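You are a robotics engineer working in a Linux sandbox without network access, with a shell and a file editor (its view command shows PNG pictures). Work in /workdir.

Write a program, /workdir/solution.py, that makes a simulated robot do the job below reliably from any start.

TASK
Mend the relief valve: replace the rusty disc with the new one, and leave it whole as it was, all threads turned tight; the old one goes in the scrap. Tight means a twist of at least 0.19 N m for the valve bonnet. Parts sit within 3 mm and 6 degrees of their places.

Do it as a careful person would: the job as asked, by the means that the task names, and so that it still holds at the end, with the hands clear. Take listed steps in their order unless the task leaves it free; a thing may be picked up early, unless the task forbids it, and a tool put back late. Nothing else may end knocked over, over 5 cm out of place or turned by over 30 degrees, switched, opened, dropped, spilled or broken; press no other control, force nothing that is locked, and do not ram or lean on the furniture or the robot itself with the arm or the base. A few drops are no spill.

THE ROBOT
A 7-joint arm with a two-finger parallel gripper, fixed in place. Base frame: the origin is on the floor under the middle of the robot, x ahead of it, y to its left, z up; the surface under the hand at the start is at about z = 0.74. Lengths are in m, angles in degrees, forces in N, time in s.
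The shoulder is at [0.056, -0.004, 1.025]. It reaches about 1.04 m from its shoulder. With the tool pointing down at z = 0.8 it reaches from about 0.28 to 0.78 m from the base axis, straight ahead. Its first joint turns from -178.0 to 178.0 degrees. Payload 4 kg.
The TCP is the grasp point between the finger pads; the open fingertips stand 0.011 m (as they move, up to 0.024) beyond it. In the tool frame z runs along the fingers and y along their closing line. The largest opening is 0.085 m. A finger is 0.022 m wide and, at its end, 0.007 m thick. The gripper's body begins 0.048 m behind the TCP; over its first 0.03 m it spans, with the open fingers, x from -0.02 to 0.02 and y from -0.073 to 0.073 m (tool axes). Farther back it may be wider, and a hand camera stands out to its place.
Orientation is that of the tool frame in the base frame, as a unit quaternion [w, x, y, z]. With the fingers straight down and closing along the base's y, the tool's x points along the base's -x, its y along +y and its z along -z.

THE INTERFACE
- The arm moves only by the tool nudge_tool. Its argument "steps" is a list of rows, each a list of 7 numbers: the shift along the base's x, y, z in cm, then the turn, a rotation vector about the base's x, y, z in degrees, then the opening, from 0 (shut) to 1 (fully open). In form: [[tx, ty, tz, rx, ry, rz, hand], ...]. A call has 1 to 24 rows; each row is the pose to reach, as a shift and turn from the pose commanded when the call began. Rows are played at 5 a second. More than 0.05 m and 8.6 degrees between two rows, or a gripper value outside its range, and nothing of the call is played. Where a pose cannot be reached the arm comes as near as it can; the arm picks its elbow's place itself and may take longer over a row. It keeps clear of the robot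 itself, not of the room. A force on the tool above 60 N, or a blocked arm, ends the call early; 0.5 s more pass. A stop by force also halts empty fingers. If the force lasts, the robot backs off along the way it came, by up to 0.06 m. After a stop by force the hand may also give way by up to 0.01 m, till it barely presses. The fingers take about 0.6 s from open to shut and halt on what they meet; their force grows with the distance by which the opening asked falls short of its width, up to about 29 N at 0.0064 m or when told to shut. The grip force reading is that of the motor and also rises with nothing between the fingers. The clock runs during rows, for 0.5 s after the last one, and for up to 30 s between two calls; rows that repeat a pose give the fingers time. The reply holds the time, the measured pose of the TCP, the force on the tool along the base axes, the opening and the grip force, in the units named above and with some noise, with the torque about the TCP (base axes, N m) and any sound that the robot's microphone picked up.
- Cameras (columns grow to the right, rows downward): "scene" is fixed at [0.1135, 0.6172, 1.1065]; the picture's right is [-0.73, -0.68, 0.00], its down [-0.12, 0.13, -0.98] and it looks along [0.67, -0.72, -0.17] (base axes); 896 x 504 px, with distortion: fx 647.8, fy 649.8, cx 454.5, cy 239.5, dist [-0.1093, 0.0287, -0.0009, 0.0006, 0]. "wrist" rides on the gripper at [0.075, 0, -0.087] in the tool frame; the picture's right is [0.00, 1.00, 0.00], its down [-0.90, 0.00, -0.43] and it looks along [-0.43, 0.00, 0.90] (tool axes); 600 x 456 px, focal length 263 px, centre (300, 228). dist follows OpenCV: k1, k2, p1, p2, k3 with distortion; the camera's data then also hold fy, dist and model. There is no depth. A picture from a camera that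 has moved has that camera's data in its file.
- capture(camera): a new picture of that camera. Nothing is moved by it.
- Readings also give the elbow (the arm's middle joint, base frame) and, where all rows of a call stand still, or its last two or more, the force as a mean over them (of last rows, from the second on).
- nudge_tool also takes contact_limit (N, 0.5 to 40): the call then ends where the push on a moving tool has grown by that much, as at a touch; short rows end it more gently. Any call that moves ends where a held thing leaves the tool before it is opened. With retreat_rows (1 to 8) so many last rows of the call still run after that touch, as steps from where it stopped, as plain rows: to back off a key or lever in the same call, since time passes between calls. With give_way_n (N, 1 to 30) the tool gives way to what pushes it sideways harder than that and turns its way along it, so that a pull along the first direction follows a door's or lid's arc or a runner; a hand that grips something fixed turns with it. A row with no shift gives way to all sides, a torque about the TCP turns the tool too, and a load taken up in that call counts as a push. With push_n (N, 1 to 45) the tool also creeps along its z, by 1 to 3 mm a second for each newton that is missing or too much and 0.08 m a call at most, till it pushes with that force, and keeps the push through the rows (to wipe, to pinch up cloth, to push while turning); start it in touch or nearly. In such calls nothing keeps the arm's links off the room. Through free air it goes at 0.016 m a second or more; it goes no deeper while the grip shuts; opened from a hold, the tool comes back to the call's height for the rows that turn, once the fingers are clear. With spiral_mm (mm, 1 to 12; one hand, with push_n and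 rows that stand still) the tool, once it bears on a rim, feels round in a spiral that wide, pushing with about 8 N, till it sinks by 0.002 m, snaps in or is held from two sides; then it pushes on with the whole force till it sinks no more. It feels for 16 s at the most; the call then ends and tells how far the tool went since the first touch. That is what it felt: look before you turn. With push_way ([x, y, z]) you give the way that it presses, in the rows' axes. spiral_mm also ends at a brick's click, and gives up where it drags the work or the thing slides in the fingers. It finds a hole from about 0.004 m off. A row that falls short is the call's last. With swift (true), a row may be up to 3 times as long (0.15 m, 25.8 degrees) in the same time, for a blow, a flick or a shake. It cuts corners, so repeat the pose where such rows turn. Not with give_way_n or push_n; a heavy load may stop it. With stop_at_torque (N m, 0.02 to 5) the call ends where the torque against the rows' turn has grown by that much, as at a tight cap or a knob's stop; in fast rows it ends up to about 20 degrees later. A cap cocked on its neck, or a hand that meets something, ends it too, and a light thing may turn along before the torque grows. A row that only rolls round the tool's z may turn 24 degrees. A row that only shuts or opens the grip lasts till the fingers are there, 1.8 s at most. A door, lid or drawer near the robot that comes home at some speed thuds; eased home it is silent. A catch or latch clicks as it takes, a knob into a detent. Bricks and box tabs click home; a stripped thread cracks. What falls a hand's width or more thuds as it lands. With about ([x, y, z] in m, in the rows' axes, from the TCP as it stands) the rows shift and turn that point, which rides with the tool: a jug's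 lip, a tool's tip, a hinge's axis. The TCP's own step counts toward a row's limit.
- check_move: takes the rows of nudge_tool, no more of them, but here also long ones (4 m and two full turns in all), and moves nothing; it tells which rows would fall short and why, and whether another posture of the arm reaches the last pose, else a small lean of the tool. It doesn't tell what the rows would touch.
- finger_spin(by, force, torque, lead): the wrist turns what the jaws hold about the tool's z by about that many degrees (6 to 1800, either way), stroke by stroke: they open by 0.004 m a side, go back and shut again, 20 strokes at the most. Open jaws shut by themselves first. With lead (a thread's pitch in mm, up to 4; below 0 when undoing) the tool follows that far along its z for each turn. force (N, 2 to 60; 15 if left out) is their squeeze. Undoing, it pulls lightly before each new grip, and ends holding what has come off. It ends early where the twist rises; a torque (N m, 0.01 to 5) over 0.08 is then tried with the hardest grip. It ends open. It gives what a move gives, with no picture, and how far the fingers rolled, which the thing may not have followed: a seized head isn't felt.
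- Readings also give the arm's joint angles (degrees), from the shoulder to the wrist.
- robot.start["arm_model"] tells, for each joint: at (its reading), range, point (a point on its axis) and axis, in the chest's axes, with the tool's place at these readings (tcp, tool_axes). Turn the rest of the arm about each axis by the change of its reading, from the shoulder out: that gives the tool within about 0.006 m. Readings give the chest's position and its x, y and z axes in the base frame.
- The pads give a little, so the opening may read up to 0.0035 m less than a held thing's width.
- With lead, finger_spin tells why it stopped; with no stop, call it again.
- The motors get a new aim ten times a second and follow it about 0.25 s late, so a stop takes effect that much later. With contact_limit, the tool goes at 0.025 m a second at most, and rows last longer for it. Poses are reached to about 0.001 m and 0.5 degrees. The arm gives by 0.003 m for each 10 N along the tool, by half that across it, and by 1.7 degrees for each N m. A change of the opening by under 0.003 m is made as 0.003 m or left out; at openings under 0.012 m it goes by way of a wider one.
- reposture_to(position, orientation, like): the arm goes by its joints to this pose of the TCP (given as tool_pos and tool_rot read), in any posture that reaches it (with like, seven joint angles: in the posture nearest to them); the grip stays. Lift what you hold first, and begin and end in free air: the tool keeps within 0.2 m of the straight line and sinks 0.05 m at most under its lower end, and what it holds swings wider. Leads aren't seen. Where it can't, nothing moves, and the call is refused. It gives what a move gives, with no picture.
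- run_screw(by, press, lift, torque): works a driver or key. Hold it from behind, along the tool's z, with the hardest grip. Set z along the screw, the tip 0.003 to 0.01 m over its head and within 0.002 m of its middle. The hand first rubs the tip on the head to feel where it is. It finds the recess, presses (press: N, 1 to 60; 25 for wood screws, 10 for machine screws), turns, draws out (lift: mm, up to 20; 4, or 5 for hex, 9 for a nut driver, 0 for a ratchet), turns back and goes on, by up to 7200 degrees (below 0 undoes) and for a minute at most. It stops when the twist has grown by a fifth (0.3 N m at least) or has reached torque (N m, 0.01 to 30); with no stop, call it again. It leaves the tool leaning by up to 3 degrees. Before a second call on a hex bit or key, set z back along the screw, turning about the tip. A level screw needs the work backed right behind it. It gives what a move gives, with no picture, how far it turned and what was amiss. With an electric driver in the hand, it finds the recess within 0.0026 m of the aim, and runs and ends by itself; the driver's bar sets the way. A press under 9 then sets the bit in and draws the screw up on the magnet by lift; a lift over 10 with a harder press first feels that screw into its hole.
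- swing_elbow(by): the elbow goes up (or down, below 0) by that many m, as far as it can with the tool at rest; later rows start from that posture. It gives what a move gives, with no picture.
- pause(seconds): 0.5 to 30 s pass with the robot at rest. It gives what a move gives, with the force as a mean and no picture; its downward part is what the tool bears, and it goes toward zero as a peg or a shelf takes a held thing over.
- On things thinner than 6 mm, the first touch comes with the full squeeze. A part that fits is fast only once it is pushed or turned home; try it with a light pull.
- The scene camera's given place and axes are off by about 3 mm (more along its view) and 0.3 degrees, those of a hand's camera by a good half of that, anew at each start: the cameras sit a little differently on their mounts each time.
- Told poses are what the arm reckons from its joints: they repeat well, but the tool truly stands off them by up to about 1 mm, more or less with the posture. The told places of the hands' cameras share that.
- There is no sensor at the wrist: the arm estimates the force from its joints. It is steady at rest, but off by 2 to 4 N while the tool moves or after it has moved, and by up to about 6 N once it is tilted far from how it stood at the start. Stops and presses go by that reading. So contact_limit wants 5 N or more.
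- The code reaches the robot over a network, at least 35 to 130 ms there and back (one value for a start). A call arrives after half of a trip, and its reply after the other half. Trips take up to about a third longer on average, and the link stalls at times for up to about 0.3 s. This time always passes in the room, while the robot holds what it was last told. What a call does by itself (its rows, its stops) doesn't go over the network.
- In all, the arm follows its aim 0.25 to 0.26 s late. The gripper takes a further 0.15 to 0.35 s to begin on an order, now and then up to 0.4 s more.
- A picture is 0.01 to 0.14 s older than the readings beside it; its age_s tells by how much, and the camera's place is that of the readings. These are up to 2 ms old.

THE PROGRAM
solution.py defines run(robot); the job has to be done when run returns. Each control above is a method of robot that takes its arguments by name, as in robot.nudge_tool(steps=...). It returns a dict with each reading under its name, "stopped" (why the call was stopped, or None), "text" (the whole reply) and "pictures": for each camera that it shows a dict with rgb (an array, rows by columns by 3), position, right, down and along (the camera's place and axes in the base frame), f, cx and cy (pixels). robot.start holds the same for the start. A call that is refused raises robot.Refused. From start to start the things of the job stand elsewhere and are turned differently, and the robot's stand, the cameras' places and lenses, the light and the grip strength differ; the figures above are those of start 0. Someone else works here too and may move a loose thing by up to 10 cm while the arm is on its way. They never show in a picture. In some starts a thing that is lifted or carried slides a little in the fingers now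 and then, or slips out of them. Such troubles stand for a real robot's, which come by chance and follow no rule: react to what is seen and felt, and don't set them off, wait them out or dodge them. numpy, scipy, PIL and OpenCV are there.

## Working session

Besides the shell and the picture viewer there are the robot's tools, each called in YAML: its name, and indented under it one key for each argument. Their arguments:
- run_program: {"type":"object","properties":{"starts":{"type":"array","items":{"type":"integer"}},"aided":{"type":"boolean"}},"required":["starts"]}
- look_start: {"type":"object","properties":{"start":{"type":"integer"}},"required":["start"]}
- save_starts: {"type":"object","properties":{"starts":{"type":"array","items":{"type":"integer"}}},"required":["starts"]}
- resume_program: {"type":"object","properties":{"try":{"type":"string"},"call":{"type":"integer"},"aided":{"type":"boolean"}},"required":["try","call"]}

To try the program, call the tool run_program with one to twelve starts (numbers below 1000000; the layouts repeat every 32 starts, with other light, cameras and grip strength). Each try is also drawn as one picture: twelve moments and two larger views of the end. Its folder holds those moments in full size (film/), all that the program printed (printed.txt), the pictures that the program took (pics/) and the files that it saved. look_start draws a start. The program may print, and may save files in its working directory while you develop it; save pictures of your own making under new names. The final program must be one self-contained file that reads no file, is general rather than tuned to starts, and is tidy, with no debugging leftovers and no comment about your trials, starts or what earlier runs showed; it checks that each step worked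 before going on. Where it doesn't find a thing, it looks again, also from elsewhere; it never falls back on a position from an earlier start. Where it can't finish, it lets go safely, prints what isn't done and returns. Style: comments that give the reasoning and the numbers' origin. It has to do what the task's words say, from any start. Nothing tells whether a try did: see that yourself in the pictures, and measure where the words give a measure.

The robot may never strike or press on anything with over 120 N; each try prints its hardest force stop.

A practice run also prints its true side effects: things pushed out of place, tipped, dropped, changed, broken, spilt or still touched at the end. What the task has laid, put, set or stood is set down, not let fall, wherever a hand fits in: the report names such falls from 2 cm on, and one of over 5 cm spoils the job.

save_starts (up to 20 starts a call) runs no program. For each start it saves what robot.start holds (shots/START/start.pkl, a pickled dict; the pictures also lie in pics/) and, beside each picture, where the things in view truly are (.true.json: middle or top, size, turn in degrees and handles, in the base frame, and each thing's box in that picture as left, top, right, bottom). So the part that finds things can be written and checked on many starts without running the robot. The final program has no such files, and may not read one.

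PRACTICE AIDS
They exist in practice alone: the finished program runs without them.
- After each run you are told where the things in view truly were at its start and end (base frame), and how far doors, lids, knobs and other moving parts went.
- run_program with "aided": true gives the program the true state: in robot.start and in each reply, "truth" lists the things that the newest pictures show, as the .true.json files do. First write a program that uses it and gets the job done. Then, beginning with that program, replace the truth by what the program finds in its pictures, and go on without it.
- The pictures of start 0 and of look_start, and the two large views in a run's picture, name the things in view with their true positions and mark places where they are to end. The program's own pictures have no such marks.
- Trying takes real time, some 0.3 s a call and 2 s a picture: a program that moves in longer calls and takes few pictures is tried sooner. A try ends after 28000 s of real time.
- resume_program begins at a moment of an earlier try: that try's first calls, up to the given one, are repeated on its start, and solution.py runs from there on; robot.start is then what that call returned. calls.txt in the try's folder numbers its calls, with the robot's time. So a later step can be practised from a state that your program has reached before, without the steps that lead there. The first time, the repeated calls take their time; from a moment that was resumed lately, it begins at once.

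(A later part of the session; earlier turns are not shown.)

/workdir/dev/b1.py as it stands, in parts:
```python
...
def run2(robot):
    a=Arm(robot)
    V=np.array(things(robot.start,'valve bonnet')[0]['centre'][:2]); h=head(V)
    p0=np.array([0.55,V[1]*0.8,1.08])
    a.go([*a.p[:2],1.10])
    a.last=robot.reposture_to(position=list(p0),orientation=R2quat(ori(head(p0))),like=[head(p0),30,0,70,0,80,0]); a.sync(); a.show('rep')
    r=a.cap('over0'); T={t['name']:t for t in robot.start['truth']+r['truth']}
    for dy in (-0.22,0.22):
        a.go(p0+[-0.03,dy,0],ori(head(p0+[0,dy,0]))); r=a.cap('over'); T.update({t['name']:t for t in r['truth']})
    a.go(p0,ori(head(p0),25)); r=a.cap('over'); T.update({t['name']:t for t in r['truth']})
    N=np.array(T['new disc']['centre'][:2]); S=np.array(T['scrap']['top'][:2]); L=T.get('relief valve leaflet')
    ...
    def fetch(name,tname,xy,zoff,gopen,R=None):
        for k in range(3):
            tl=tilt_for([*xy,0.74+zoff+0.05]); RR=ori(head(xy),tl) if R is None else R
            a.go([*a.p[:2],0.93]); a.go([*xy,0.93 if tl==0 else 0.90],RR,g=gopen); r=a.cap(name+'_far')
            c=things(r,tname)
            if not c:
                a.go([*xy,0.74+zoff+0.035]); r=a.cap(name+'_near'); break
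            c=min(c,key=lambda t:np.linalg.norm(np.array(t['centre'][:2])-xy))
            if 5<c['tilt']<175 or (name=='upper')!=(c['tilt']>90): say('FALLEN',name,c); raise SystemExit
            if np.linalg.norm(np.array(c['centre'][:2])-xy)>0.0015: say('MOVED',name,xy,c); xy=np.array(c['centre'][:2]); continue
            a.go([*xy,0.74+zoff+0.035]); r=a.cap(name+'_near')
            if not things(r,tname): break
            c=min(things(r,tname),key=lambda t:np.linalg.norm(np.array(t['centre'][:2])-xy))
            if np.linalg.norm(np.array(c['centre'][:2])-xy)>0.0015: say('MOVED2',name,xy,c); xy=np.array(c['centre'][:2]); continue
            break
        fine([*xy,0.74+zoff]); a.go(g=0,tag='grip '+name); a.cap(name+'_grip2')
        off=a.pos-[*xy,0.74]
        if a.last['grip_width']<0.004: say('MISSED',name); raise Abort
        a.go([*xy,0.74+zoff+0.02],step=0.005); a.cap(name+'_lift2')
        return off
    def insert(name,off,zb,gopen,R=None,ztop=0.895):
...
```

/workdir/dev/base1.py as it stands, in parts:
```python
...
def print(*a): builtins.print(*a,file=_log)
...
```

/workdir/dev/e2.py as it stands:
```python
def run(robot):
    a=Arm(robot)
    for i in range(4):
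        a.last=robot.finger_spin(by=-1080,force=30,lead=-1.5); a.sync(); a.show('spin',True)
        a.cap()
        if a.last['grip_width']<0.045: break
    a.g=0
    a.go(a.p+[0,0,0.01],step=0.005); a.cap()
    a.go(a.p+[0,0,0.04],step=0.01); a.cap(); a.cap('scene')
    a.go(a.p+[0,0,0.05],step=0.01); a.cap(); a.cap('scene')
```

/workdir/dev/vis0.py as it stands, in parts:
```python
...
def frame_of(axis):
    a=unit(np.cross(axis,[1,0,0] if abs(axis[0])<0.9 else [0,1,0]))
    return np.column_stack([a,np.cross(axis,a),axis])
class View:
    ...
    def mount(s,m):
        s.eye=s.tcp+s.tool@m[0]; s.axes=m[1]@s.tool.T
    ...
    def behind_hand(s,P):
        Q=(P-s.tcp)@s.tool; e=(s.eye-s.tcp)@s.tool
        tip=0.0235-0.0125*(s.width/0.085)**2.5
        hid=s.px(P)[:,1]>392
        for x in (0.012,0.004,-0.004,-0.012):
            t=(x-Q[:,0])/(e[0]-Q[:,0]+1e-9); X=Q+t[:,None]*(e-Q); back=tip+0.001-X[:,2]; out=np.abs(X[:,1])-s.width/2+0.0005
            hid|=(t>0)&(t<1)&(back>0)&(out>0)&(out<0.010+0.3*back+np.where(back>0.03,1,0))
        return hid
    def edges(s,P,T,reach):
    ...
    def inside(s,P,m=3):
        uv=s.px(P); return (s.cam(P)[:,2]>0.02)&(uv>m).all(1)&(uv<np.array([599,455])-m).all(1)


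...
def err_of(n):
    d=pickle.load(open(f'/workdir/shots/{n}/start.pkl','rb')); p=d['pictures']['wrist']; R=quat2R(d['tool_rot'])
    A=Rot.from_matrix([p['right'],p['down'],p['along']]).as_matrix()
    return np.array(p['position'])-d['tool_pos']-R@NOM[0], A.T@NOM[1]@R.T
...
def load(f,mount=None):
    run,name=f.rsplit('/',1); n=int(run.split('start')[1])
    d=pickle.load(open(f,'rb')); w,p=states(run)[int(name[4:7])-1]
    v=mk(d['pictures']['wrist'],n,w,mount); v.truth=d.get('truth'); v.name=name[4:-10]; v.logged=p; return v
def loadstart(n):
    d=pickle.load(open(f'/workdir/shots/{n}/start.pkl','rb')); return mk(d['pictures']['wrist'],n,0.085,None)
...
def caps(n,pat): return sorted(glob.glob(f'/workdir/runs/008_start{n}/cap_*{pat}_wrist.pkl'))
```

View /tmp/a.png

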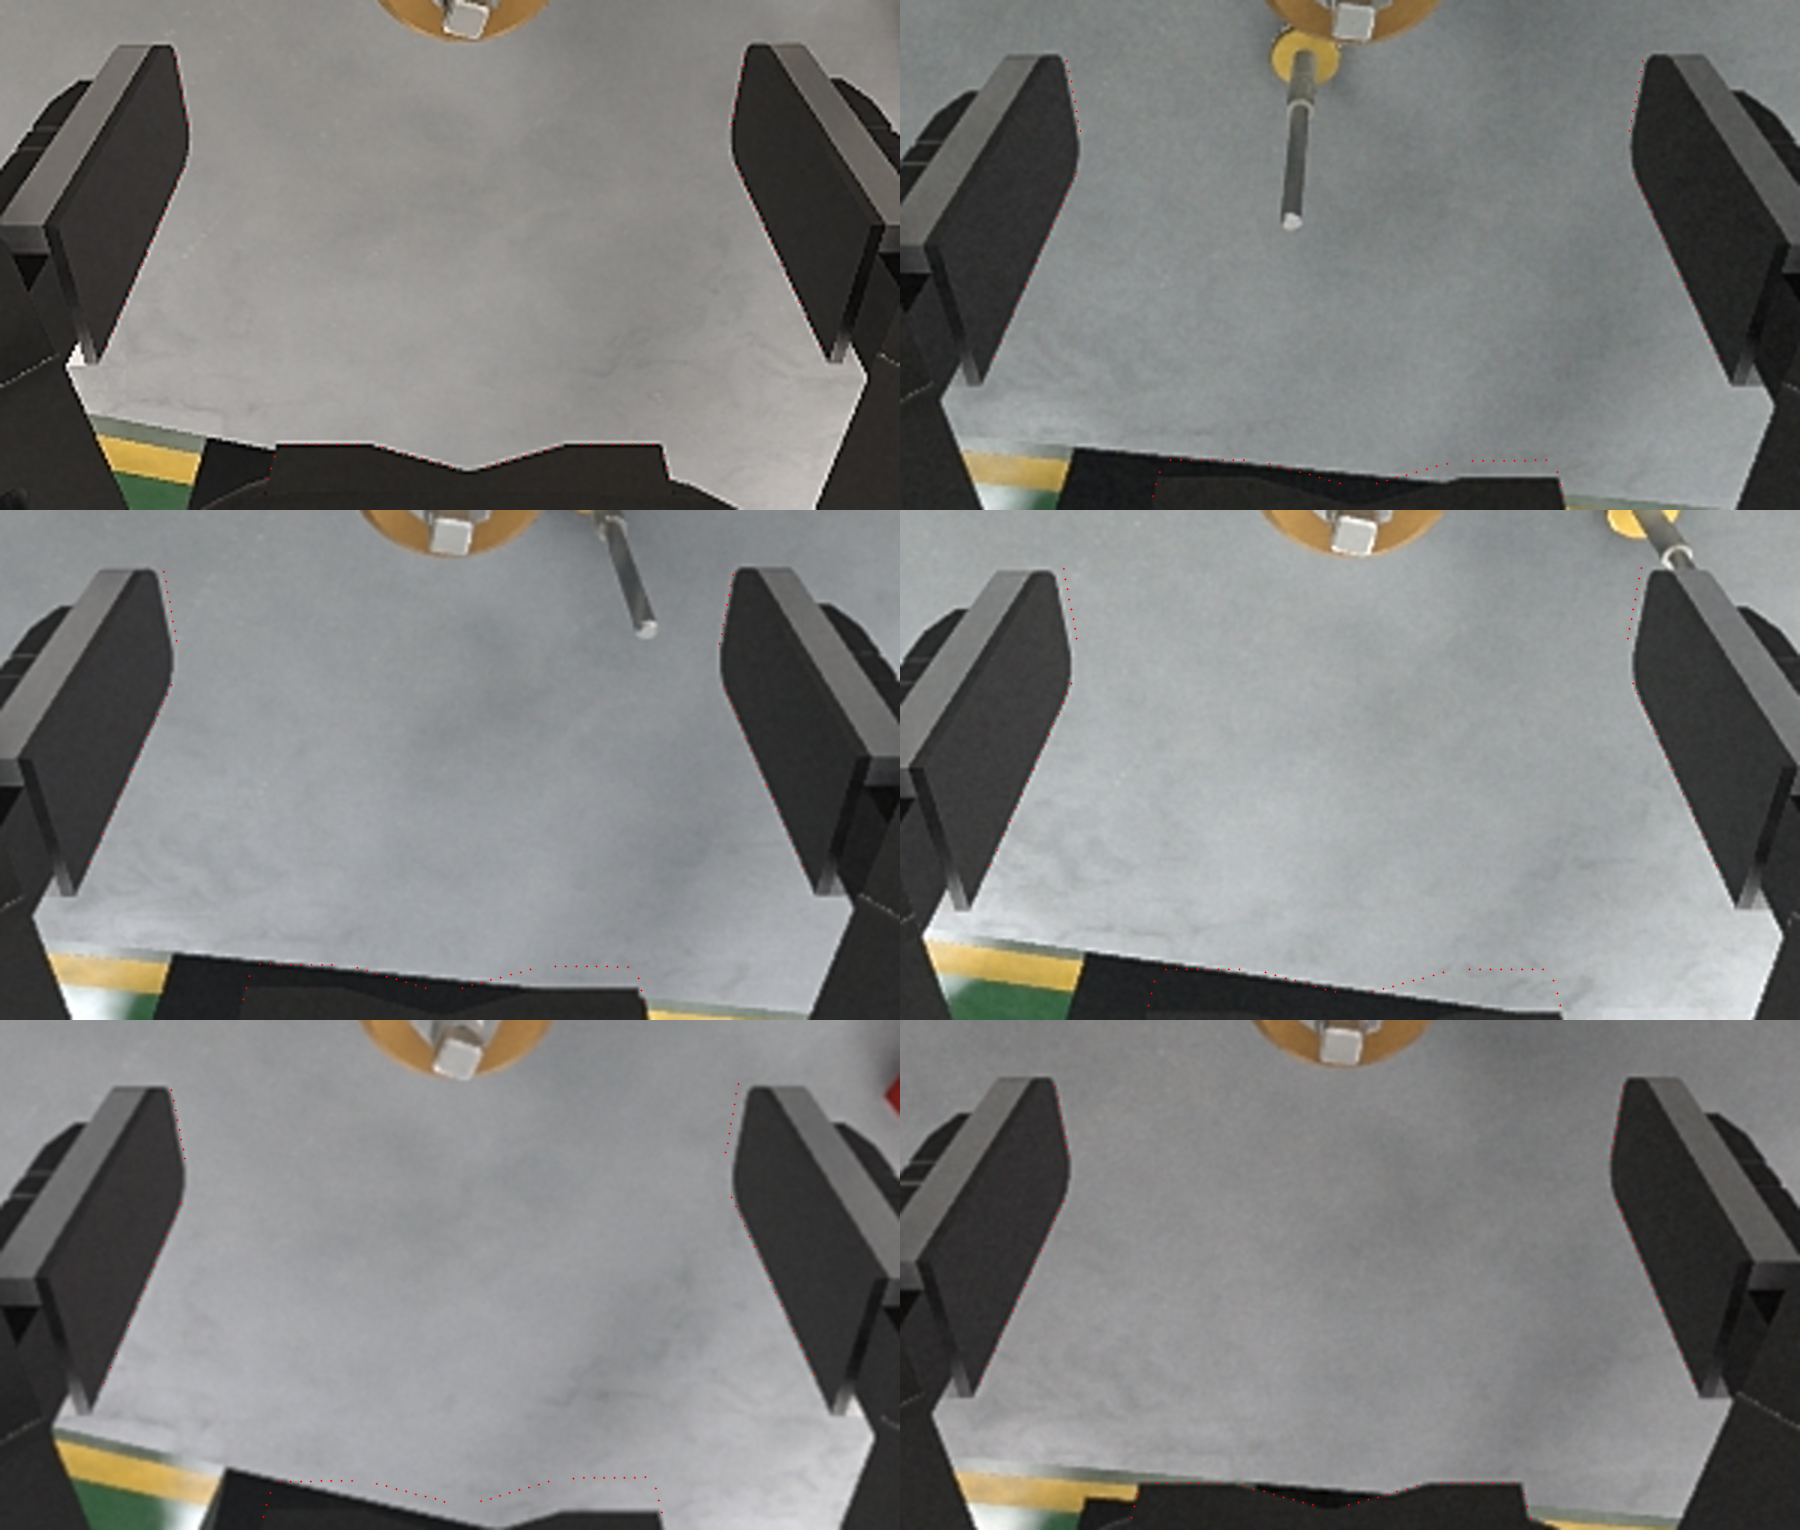

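```bash
cd /workdir; python3 - <<'E'
s=open('dev/calib.py').read()
s=s.replace("""    for reach in (9,9,5,3,2,1.5):""","""    G=np.stack(np.meshgrid(*[np.arange(-6,6.1,0.6)*MM]*3),-1).reshape(-1,3); sc=-0.5*(G**2).sum(1)/(0.002**2)*0.003
    for v in views:
        v.mount(NOM); W=v.tcp+P@v.tool.T; n,_,_=v.edges(W,T@v.tool.T,1)
        xy=v.px(W[None]-(G@v.tool.T)[:,None]).astype(np.float32)
        g=np.abs(cv2.remap(v.gx[...,0].copy(),xy,None,cv2.INTER_LINEAR)*n[:,0]+cv2.remap(v.gy[...,0].copy(),xy,None,cv2.INTER_LINEAR)*n[:,1])
        sc+=np.minimum(g,0.15).mean(1)/0.15/len(views)
    x[:3]=G[np.argmax(sc)]
    for reach in (3,2,1.5):""")
s=s.replace("sig=np.array([1.5*MM]*3+[np.radians(0.2)]*3)","sig=np.array([2*MM]*3+[np.radians(0.3)]*3)")
s=s.replace("LINES=np.array([[[-10.7,42.5,6],[-10.2,42.5,-24]],[[7,42.5,10.3],[-6,42.5,9.7]],[[8.8,9,-48],[8.8,14.8,-48]],[[8.6,7,-48],[6,1.5,-48]],[[8.2,15.8,-48],[5,16.6,-48]]])","LINES=np.array([[[-10.61, 42.5, 6.0], [-10.7, 42.5, -24.0]], [[7.0, 42.5, 10.77], [-6.0, 42.5, 10.85]], [[9.7, 9.0, -48.0], [9.72, 14.8, -48.0]], [[9.3, 7.0, -48.0], [6.77, 1.5, -48.0]], [[8.2, 15.8, -48.0], [5.0, 16.66, -48.0]]])")
s=s.replace(", np.std([calibrate([v],L)[1][:3]*1e3 for v in vs],0), err_of(n)[0]*1e3",", np.std([calibrate([v],L)[1][:3]*1e3 for v in vs],0)").replace("range(4):","range(3):")
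open('dev/calib.py','w').write(s)
E
python3 dev/calib.py
```

```text
0 mean [ 0.01 -0.15  0.16  0.02  0.01  0.03] sd [1.43 0.98 2.11 0.09 0.09 0.09] [1.   1.   0.99 1.   1.   1.   1.   1.   1.   1.   1.   0.98 0.98 1.   0.98 0.95 0.92 1.   0.99 1.   0.99 0.99 0.99 0.98 0.95 0.97 0.97 0.95 0.95 0.99 0.99 0.94]
1 mean [ 0.03 -0.18 -0.29  0.03 -0.02  0.03] sd [1.43 0.98 2.13 0.09 0.09 0.09] [1.   0.97 1.   0.99 1.   1.   1.   1.   1.   0.99 1.   0.98 0.98 1.   0.97 0.95 0.92 0.99 1.   1.   1.   0.99 0.99 0.98 0.98 0.98 0.99 0.98 0.95 1.   0.97 0.93]
2 mean [ 0.01 -0.17 -0.3   0.02  0.01  0.03] sd [1.44 1.   2.13 0.09 0.09 0.1 ] [1.   1.   1.   0.99 1.   1.   1.   1.   1.   1.   1.   0.98 0.98 1.   0.98 0.95 0.93 0.99 1.   1.   1.   0.99 0.99 0.99 0.98 0.98 0.99 0.98 0.97 1.   0.99 0.94]
[[[-10.62, 42.5, 6.0], [-10.7, 42.5, -24.0]], [[7.0, 42.5, 10.32], [-6.0, 42.5, 10.39]], [[8.91, 9.0, -48.0], [8.91, 14.8, -48.0]], [[8.45, 7.0, -48.0], [5.87, 1.5, -48.0]], [[8.2, 15.81, -48.0], [5.0, 16.59, -48.0]]]
0 [ 0.84 -0.23  0.46 -0.24 -0.01 -0.09] 0.06 [0.03 0.04 0.04]
1 [ 0.16  0.19 -0.62  0.04 -0.05  0.11] 0.1 [0.1  0.14 0.05]
2 [-1.94 -0.77 -0.66 -0.03 -0.05 -0.09] 0.09 [0.09 0.04 0.07]
3 [ 1.07  0.26 -0.85  0.08 -0.01 -0.1 ] 0.06 [0. 0. 0.]
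4 [-0.97 -1.47  0.01  0.   -0.07  0.07] 0.05 [0.02 0.01 0.02]
5 [-1.17 -0.58  2.55  0.03  0.06  0.06] 0.09 [0.05 0.03 0.03]
6 [-1.98 -1.4  -0.72 -0.07 -0.01 -0.07] 0.06 [0.05 0.04 0.04]
7 [ 0.16  0.86  2.06  0.05 -0.1   0.15] 0.09 [0.06 0.04 0.04]
8 [ 3.46 -1.33 -0.71  0.04 -0.06  0.12] 0.07 [0.05 0.05 0.04]
9 [0.61 1.79 0.38 0.06 0.07 0.07] 0.07 [0.04 0.03 0.04]
10 [-1.49 -0.96  1.6   0.05  0.   -0.15] 0.07 [0.06 0.06 0.08]
11 [ 0.56 -0.49 -1.97 -0.06  0.11  0.07] 0.05 [0. 0. 0.]
12 [-1.61 -0.16  4.6   0.01  0.06  0.11] 0.11 [0.05 0.04 0.04]
13 [-1.21  0.84 -0.25 -0.1  -0.2   0.01] 0.06 [0. 0. 0.]
14 [ 3.47  1.88 -2.83 -0.01 -0.03  0.15] 0.06 [0. 0. 0.]
15 [-1.26  0.12 -0.05  0.11 -0.16  0.07] 0.09 [0. 0. 0.]
16 [ 0.63  0.62 -0.35  0.    0.03 -0.12] 0.08 [0. 0. 0.]
17 [-0.89 -1.04 -1.77 -0.12  0.06  0.05] 0.08 [0. 0. 0.]
18 [-1.82  0.38 -0.63  0.05  0.04  0.15] 0.05 [0. 0. 0.]
19 [ 0.86 -0.7   2.44  0.22  0.02  0.16] 0.1 [0.04 0.05 0.03]
20 [-0.75  0.37  1.71 -0.11  0.14 -0.1 ] 0.07 [0. 0. 0.]
21 [ 2.26 -0.34 -5.46  0.07  0.16  0.18] 0.1 [0. 0. 0.]
22 [-0.42  0.47  2.5   0.03  0.04  0.1 ] 0.08 [0. 0. 0.]
23 [-0.61 -2.6   0.12  0.04 -0.06 -0.04] 0.07 [0. 0. 0.]
24 [ 1.23 -0.47 -3.31 -0.02  0.05 -0.04] 0.08 [0. 0. 0.]
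25 [ 0.75 -0.18  1.67 -0.09  0.04 -0.13] 0.08 [0. 0. 0.]
26 [-0.86  0.63 -1.24  0.09  0.02  0.01] 0.09 [0. 0. 0.]
27 [ 0.44 -0.42 -0.52  0.06 -0.12 -0.08] 0.08 [0. 0. 0.]
28 [-2.06 -0.95  4.18  0.02 -0.1  -0.06] 0.09 [0. 0. 0.]
29 [ 1.49  1.75 -3.39 -0.03 -0.02  0.07] 0.1 [0. 0. 0.]
30 [-0.13 -0.02  1.5   0.21  0.27  0.01] 0.09 [0. 0. 0.]
31 [ 0.87  1.27 -0.66  0.02  0.11 -0.04] 0.05 [0. 0. 0.]
```

```bash
cd /workdir; cat > dev/shape.py <<'E'
import sys,os; sys.path.insert(0,'/workdir/dev')
from calib import *
np.set_printoptions(precision=2,suppress=True,linewidth=220)
LINES[:]=[[[-10.62, 42.5, 6.0], [-10.7, 42.5, -24.0]], [[7.0, 42.5, 10.32], [-6.0, 42.5, 10.39]], [[8.91, 9.0, -48.0], [8.91, 14.8, -48.0]], [[8.45, 7.0, -48.0], [5.87, 1.5, -48.0]], [[8.2, 15.81, -48.0], [5.0, 16.59, -48.0]]]
@functools.lru_cache(None)
def mount_of(n,run=None):
    fs=caps(n,'')[:7] if n in STARTS else []
    return calibrate([loadstart(n)]+[load(f) for f in fs],LINES)[0]
class Shape:
    def __init__(s,tubes,rims):
        s.tubes=np.array(tubes,float)*MM; s.rims=np.array(rims,float)*MM
    def hides(s,Q,e,pad=0.25*MM):
        d=e-Q; a=(d[:,:2]**2).sum(1)+1e-12; tm=-(Q[:,:2]*d[:,:2]).sum(1)/a; dz=np.where(np.abs(d[:,2])<1e-9,1e-9,d[:,2])
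        hid=np.zeros(len(Q),bool)
        for ri,ro,z0,z1 in s.tubes:
            ta,tb=(z0+pad-Q[:,2])/dz,(z1-pad-Q[:,2])/dz
            t0,t1=np.maximum(np.minimum(ta,tb),0),np.minimum(np.maximum(ta,tb),1)
            r=lambda t:np.linalg.norm(Q[:,:2]+t[:,None]*d[:,:2],axis=1)
            hid|=(t1>t0)&(r(np.clip(tm,t0,t1))<ro-pad)&(np.maximum(r(t0),r(t1))>ri+pad*(ri>0))
        return hid
    def outline(s,view,base,axis,gap=2.5):
        F=frame_of(axis); e=(view.eye-base)@F; step=gap*np.linalg.norm(e)/view.f; Q=[];T=[];K=[]
        for k,(r,z) in enumerate(s.rims):
            a=np.linspace(0,2*np.pi,max(10,int(2*np.pi*r/step)),endpoint=False); c,sn=np.cos(a),np.sin(a)
            Q.append(np.column_stack([r*c,r*sn,z+0*a])); T.append(np.column_stack([-sn,c,0*a])); K+=[k]*len(a)
        far=np.hypot(*e[:2])
        for k,(_,r,z0,z1) in enumerate(s.tubes):
            if far>1.2*r:
                for sg in (1,-1):
                    a=np.arctan2(e[1],e[0])+sg*np.arccos(r/far); n=int((z1-z0)*far/np.linalg.norm(e-[0,0,z0])/step); z=z0+(np.arange(n)+0.5)*(z1-z0)/max(n,1)
                    Q.append(np.column_stack([0*z+r*np.cos(a),0*z+r*np.sin(a),z])); T.append(np.tile(UP,(n,1))); K+=[100+k]*n
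        Q,T,K=np.vstack(Q),np.vstack(T),np.array(K); P=base+Q@F.T
        ok=~s.hides(Q,e)&view.inside(P)&~view.behind_hand(P)
        return P[ok],(T@F.T)[ok],K[ok]
def fit(views,shape,base,axis,sig,frame=np.eye(3),pivot=0.0,reaches=(5,4,3,2,1.5,1.5),dbg=None):
    sig=np.array([*np.multiply(sig[:3],MM),*np.radians(sig[3:])]); x=np.zeros(6); p0=base+axis*pivot; a0=axis
    for reach in reaches:
        H=np.diag(sig**-2.); g=-x/sig**2; good=0;cnt=0; piv=p0+frame@x[:3]
        if dbg is not None: dbg.clear()
        for v in views:
            P,T,K=shape.outline(v,base,axis)
            if len(P)<8: continue
            n,off,w=v.edges(P,T,reach); J3=v.jac(P,n); J=np.hstack([J3@frame,np.cross(P-piv,J3)@frame])
            w=w/(1+(off/(0.45*reach))**2)**2; good+=w.sum(); cnt+=len(w)
            if dbg is not None: dbg.append((v,P,K,off,w,J3))
            H+=(J.T*w)@J; g+=(J.T*w)@off
        x+=np.linalg.solve(H,g)
        axis=Rot.from_rotvec(frame@x[3:]).apply(a0); base=p0+frame@x[:3]-axis*pivot
    return base,axis,good/max(cnt,1),cnt
SH=dict(
 lower=Shape([(3.8,15.5,0,9),(3.8,8.5,9,14)],[(15.5,0),(15.5,9),(8.5,9),(8.5,14),(3.8,14),(3.8,0)]),
 guide=Shape([(5.4,17.5,0,6),(5.4,21.5,6,15),(5.4,9.75,15,26)],[(17.5,0),(17.5,6),(21.5,6),(21.5,15),(9.75,15),(9.75,26),(5.4,26),(5.4,0)]),
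 spring=Shape([(10,14,0,38)],[(14,0),(14,38),(10,38),(10,0)]),
 new=Shape([(0,13,0,3),(0,14.5,3,8),(0,5,8,44),(0,3.4,44,103)],[(13,0),(14.5,3),(14.5,8),(5,8),(5,44),(3.4,103)]),
 bonnet=Shape([(0,27,0,13),(0,21.3,13,95),(0,9,95,107),(0,4,107,119)],[(21.3,95)]),
)
SH['upper']=SH['lower']; SH['old']=SH['new']
def draw(v,items,S=4,half=60,label=''):
    uvs=[v.px(sh.outline(v,b,a)[0]) for sh,b,a in items]; allu=np.vstack(uvs)
    c=np.round((allu.min(0)+allu.max(0))/2).astype(int) if len(allu) else np.array([300,228]); o=c-half
    im=cv2.warpAffine(v.rgb,np.array([[S,0,-o[0]*S],[0,S,-o[1]*S]],float),(2*half*S,2*half*S),flags=cv2.INTER_CUBIC)
    for u in allu: cv2.circle(im,tuple(np.round((u-o)*S).astype(int).tolist()),1,(255,0,0),-1)
    cv2.putText(im,label,(3,14),0,0.45,(0,255,255),1); return im
def sheet(ims,cols,out='/tmp/a.png'):
    ims=ims+[np.zeros_like(ims[0])]*(-len(ims)%cols)
    cv2.imwrite(out,np.vstack([np.hstack(ims[i:i+cols]) for i in range(0,len(ims),cols)])[...,::-1])
def trueV(n):
    import json
    for f in glob.glob(f'/workdir/shots/{n}/pics/*.true.json'):
        t=json.load(open(f)); t=t['things'] if isinstance(t,dict) else t
        for k in t:
            if k['name']=='valve bonnet': return np.array(k['centre'][:2])
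    for f in caps(n,'')[:5]:
        for k in load(f).truth:
            if k['name']=='valve bonnet': return np.array(k['centre'][:2])
ZB=dict(upper=0.884,spring=0.837,lower=0.828,guide=0.800,old=0.784,new=0.784,bonnet=0.798)
ZG=dict(upper=0.897,spring=0.872,lower=0.850,guide=0.842,old=0.875,new=0.872,bonnet=0.888)
E
cat > /tmp/t.py <<'E'
import sys; sys.path.insert(0,'/workdir/dev')
from shape import *
n=4; m=mount_of(n); ims=[]
for name in ['upper','spring','lower','guide','new']:
    for st in ['near','lift2','seated']:
        v=load(caps(n,name+'_'+st)[0],m); ax=-UP if name=='upper' else UP
        if st=='near': b=np.array([*v.tcp[:2],0.74+0.014*(name=='upper')]); sig=[10,10,.2,.01,.01,.01]
        elif st=='lift2': b=np.array([*v.tcp[:2],0.76+0.014*(name=='upper')]); sig=[10,10,10,5,5,5]
        else: b=np.array([*trueV(n),ZB[name]]); sig=[10,10,.2,.01,.01,.01]
        b2,a2,q,c=fit([v],SH[name],b,ax,sig)
        print(name,st,(b2-b)*1e3,a2*57.3,round(q,2),c); ims.append(draw(v,[(SH[name],b2,a2)],S=3,half=60,label=name+st))
sheet(ims,5)
E
python3 /tmp/t.py
```

```text
upper near [0.94 0.51 0.08] [ -0.   -0.  -57.3] 0.44 122
upper lift2 [0.16 0.03 0.76] [ -2.52   0.3  -57.24] 0.64 150
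upper seated [-0.06  0.25  0.08] [ -0.   -0.  -57.3] 0.43 149
spring near [0.06 0.14 0.02] [ 0.   0.  57.3] 0.37 135
spring lift2 [-0.55  0.02  1.22] [ 2.47  0.53 57.24] 0.43 168
spring seated [ 0.35 -0.5   0.03] [ 0.   0.  57.3] 0.26 169
lower near [0.86 0.49 0.05] [ 0.   0.  57.3] 0.48 167
lower lift2 [0.38 0.26 1.26] [ 3.03  0.39 57.22] 0.55 205
lower seated [0.66 0.83 0.03] [ 0.   0.  57.3] 0.39 205
guide near [0.26 0.06 0.02] [ 0.  -0.  57.3] 0.33 195
guide lift2 [0.49 0.32 2.12] [ 1.81  0.3  57.27] 0.45 173
guide seated [0.49 0.06 0.01] [ 0.  -0.  57.3] 0.27 240
new near [ 0.21  0.98 -0.  ] [ 0.   0.  57.3] 0.49 118
new lift2 [0.69 1.   2.08] [ 1.2  -0.03 57.29] 0.65 112
new seated [ 0.98  0.27 -0.03] [ 0.   0.  57.3] 0.52 152
```

View /tmp/a.png

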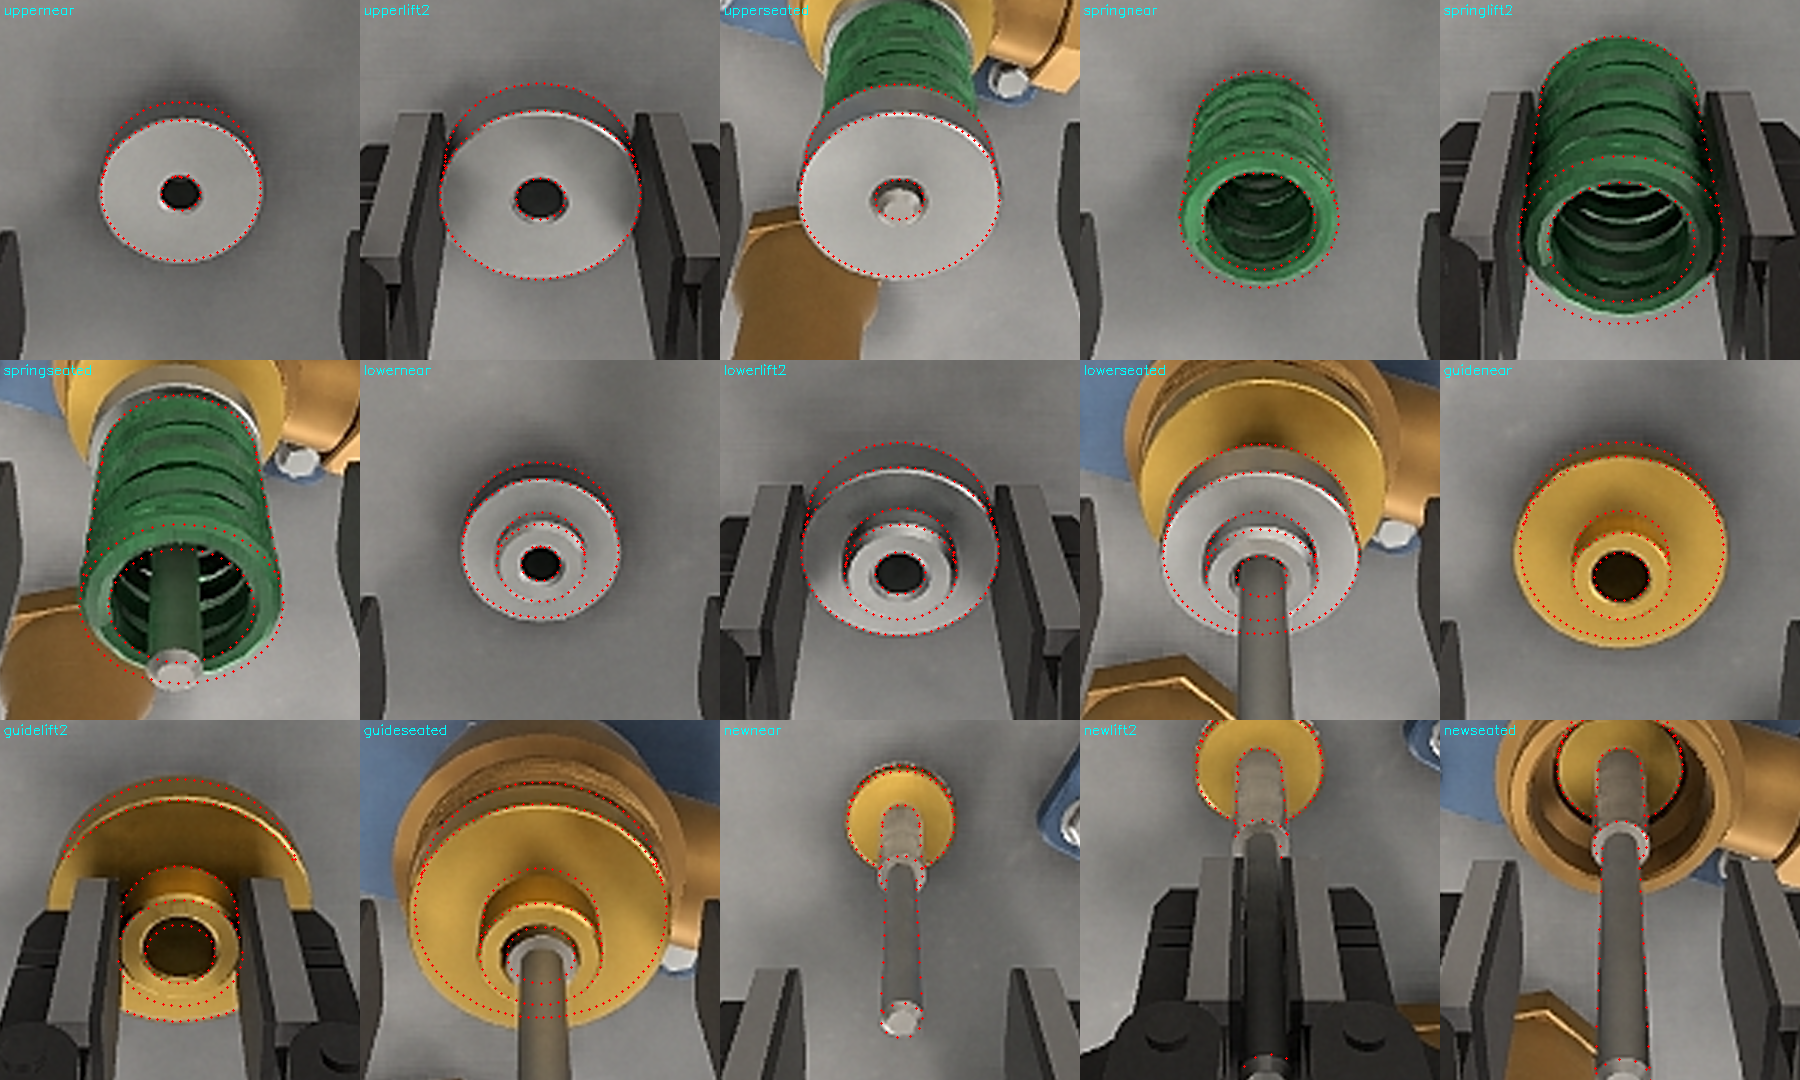

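```bash
cd /workdir; cat > dev/tune.py <<'E'
import sys; sys.path.insert(0,'/workdir/dev')
from shape import *
SH['guide']=Shape([(5.6,17.5,0,6),(5.6,22.3,6,15),(5.6,9.75,15,26)],[(22.3,6),(22,15),(9.75,15),(9.6,26),(5.6,26)])
SH['spring']=Shape([(10.5,14,1,36.5)],[(13.5,1.5),(13.7,36),(10.5,36.5)])
SH['lower']=SH['upper']=Shape([(3.8,15.5,0,9),(3.8,8.5,9,14)],[(15.5,0),(15.5,9),(8.5,9),(8.5,14),(3.8,14),(3.8,0)])
def items(name):
    out=[]
    for n in STARTS:
        m=mount_of(n)
        for st in ['far','near','down','grip2','pre','grip']:
            for f in caps(n,name+'_'+st):
                if (n,name) in((7,'spring'),(8,'upper'),(1,'new')) and st in('far','near','grip2'): continue
                v=load(f,m); ax=-UP if name=='upper' else UP
                b=np.array([*trueV(n),ZB[name]]) if st in('pre','grip') else np.array([*v.tcp[:2],0.74+0.014*(name=='upper')])
                v.im=v.sm=None
                out.append([v,b,ax,n,st])
    return out
for name in sys.argv[1:]:
    it=items(name); sh=SH[name]
    for rep in range(8):
        A={};Q=[]
        for e in it:
            v,b,ax,n,st=e; dbg=[]
            b2,a2,q,c=fit([v],sh,b,ax,[10,10,.3,.01,.01,.01],dbg=dbg,reaches=(5,4,3,2,1.5) if rep==0 else (2.5,2)); Q.append(q); e[1]=np.array([*b2[:2],b[2]])
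            if not dbg or q<0.2: continue
            _,P,K,off,w,J3=dbg[0]; d=P-b2; rad=d-np.outer(d@ax,ax); rad/=np.linalg.norm(rad,axis=1,keepdims=True)
            for k in set(K): s=K==k; A.setdefault(k,[]).append(np.column_stack([(J3*rad).sum(1),J3@ax,off,w])[s])
        for k,a in sorted(A.items()):
            a=np.vstack(a); J=a[:,:2] if k<100 else a[:,:1]; w=a[:,3]; d=np.linalg.solve((J.T*w)@J+np.eye(J.shape[1])*3e7,(J.T*w)@a[:,2])
            if k<100: sh.rims[k]+=d
            else: sh.tubes[k-100,1]+=d[0]
            if rep==7: print('  ',k,(sh.rims[k] if k<100 else sh.tubes[k-100])*1e3,'w',w.mean().round(2),len(w))
    print(name,np.percentile(Q,[0,10,50,90]))
    sheet([draw(v,[(sh,b,ax)],S=3,half=50,label=f'{n}{st}') for v,b,ax,n,st in it if n in(1,7,12)],6,f'/tmp/{name}.png')
E
time python3 dev/tune.py lower upper guide spring new
```

```text
   0 [15.72  0.87] w 0.65 1998
   1 [15.92  9.38] w 0.7 3804
   2 [ 9.02 10.08] w 0.71 1203
   3 [ 9.   13.78] w 0.58 2179
   4 [ 3.73 13.83] w 0.58 897
   5 [4.   0.03] w 0.46 70
   100 [ 3.8 15.3  0.   9. ] w 0.51 291
   101 [ 3.8   8.93  9.   14.  ] w 0.81 162
lower [0.27 0.59 0.65 0.75]
   0 [16.05  0.6 ] w 0.72 3673
   1 [15.95  9.03] w 0.61 1982
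   4 [ 3.11 14.2 ] w 0.42 34
   5 [ 4.31 -0.13] w 0.63 988
   100 [ 3.8  15.36  0.    9.  ] w 0.55 302
upper [0.54 0.6  0.66 0.74]
   0 [21.43  5.64] w 0.37 198
   1 [22.59 16.19] w 0.84 4476
   2 [10.08 17.08] w 0.69 1207
   3 [ 9.39 26.08] w 0.53 2269
   4 [ 5.83 25.13] w 0.5 772
   101 [ 5.6  22.21  6.   15.  ] w 0.73 192
   102 [ 5.6  10.05 15.   26.  ] w 0.51 219
guide [0.52 0.59 0.72 0.8 ]
   2 [10.43 36.51] w 0.48 2251
   100 [10.5 14.1  1.  36.5] w 0.54 1065
spring [0.28 0.4  0.51 0.65]
   2 [14.67  8.24] w 0.83 1081
   4 [ 5.52 44.57] w 0.65 298
   5 [  3.45 102.36] w 0.57 256
   101 [ 0.  14.5  3.   8. ] w 0.91 18
   102 [ 0.    5.46  8.   44.  ] w 0.82 296
   103 [  0.     3.42  44.   103.  ] w 0.73 380
new [0.66 0.71 0.77 0.82]
real	0m23.687s
user	0m21.483s
sys	0m2.053s
```

```bash
cd /workdir; python3 - <<'E'
s=open('dev/tune.py').read()
i=s.index("SH['guide']=Shape"); j=s.index("def items")
s=s[:i]+s[j:]
open('dev/tune.py','w').write(s)
s=open('dev/shape.py').read()
i=s.index(" lower=Shape("); j=s.index(" bonnet=Shape")
s=s[:i]+""" lower=Shape([(4,15.9,0,9.5),(4,9,9.5,14)],[(15.8,0.6),(15.9,9.3),(9,10),(9,13.8),(3.8,13.8),(4.2,0)]),
 guide=Shape([(5.8,17.5,0,6),(5.8,22.3,6,16.4),(5.8,10,16.4,26)],[(22,6),(22.5,16.2),(10,16.9),(9.5,26),(5.8,25.5)]),
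 spring=Shape([(10.4,14,1,36.5)],[(13.6,1.5),(13.7,36),(10.4,36.5)]),
 new=Shape([(0,13,0,3),(0,14.5,3,8),(0,5.5,8,44.5),(0,3.45,44.5,102.5)],[(13,0),(14.5,3),(14.65,8.2),(5.5,8.2),(5.5,44.5),(3.45,102.4)]),
"""+s[j:]
s=s.replace("pad=0.25*MM","pad=0.7*MM")
open('dev/shape.py','w').write(s)
E
python3 dev/tune.py lower upper guide spring new; python3 -c "
import cv2,numpy as np
cv2.imwrite('/tmp/a.png',np.vstack([cv2.imread('/tmp/%s.png'%n)[:300] for n in ('lower','upper','guide','spring','new')]))"
```

```text
   0 [15.84  0.92] w 0.66 2046
   1 [15.95  9.22] w 0.7 3795
   2 [ 9.08 10.01] w 0.65 1397
   3 [ 9.04 13.66] w 0.59 2191
   4 [ 3.73 13.67] w 0.58 897
   5 [ 4.22 -0.21] w 0.42 101
   100 [ 4.   15.72  0.    9.5 ] w 0.5 280
   101 [ 4.    8.95  9.5  14.  ] w 0.81 160
lower [0.27 0.59 0.65 0.75]
   0 [16.06  0.68] w 0.72 3673
   1 [16.04  8.93] w 0.59 2090
   4 [ 3.31 14.07] w 0.55 75
   5 [ 4.32 -0.07] w 0.63 990
   100 [ 4.   15.43  0.    9.5 ] w 0.54 318
upper [0.54 0.6  0.65 0.73]
   0 [22.18  7.65] w 0.53 2517
   1 [22.58 16.26] w 0.84 4477
   2 [10.12 17.26] w 0.68 1287
   3 [ 9.36 26.13] w 0.53 2271
   4 [ 5.81 25.26] w 0.61 1417
   101 [ 5.8  22.23  6.   16.4 ] w 0.73 205
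   102 [ 5.8  10.13 16.4  26.  ] w 0.56 164
guide [0.47 0.6  0.69 0.74]
   0 [14.29  2.63] w 0.78 1715
   1 [14.   36.59] w 0.56 3038
   2 [ 9.65 36.78] w 0.46 2112
   100 [10.4  14.11  1.   36.5 ] w 0.76 1110
spring [0.46 0.53 0.62 0.71]
   1 [14.71  6.43] w 0.77 1087
   2 [14.77  7.08] w 0.84 1098
   3 [5.59 8.41] w 0.83 297
   4 [ 5.64 44.09] w 0.6 312
   5 [  3.51 101.87] w 0.53 281
   101 [ 0.   14.61  3.    8.  ] w 0.93 18
   102 [ 0.    5.51  8.   44.5 ] w 0.83 290
   103 [  0.     3.44  44.5  102.5 ] w 0.7 383
new [0.69 0.72 0.77 0.8 ]
```

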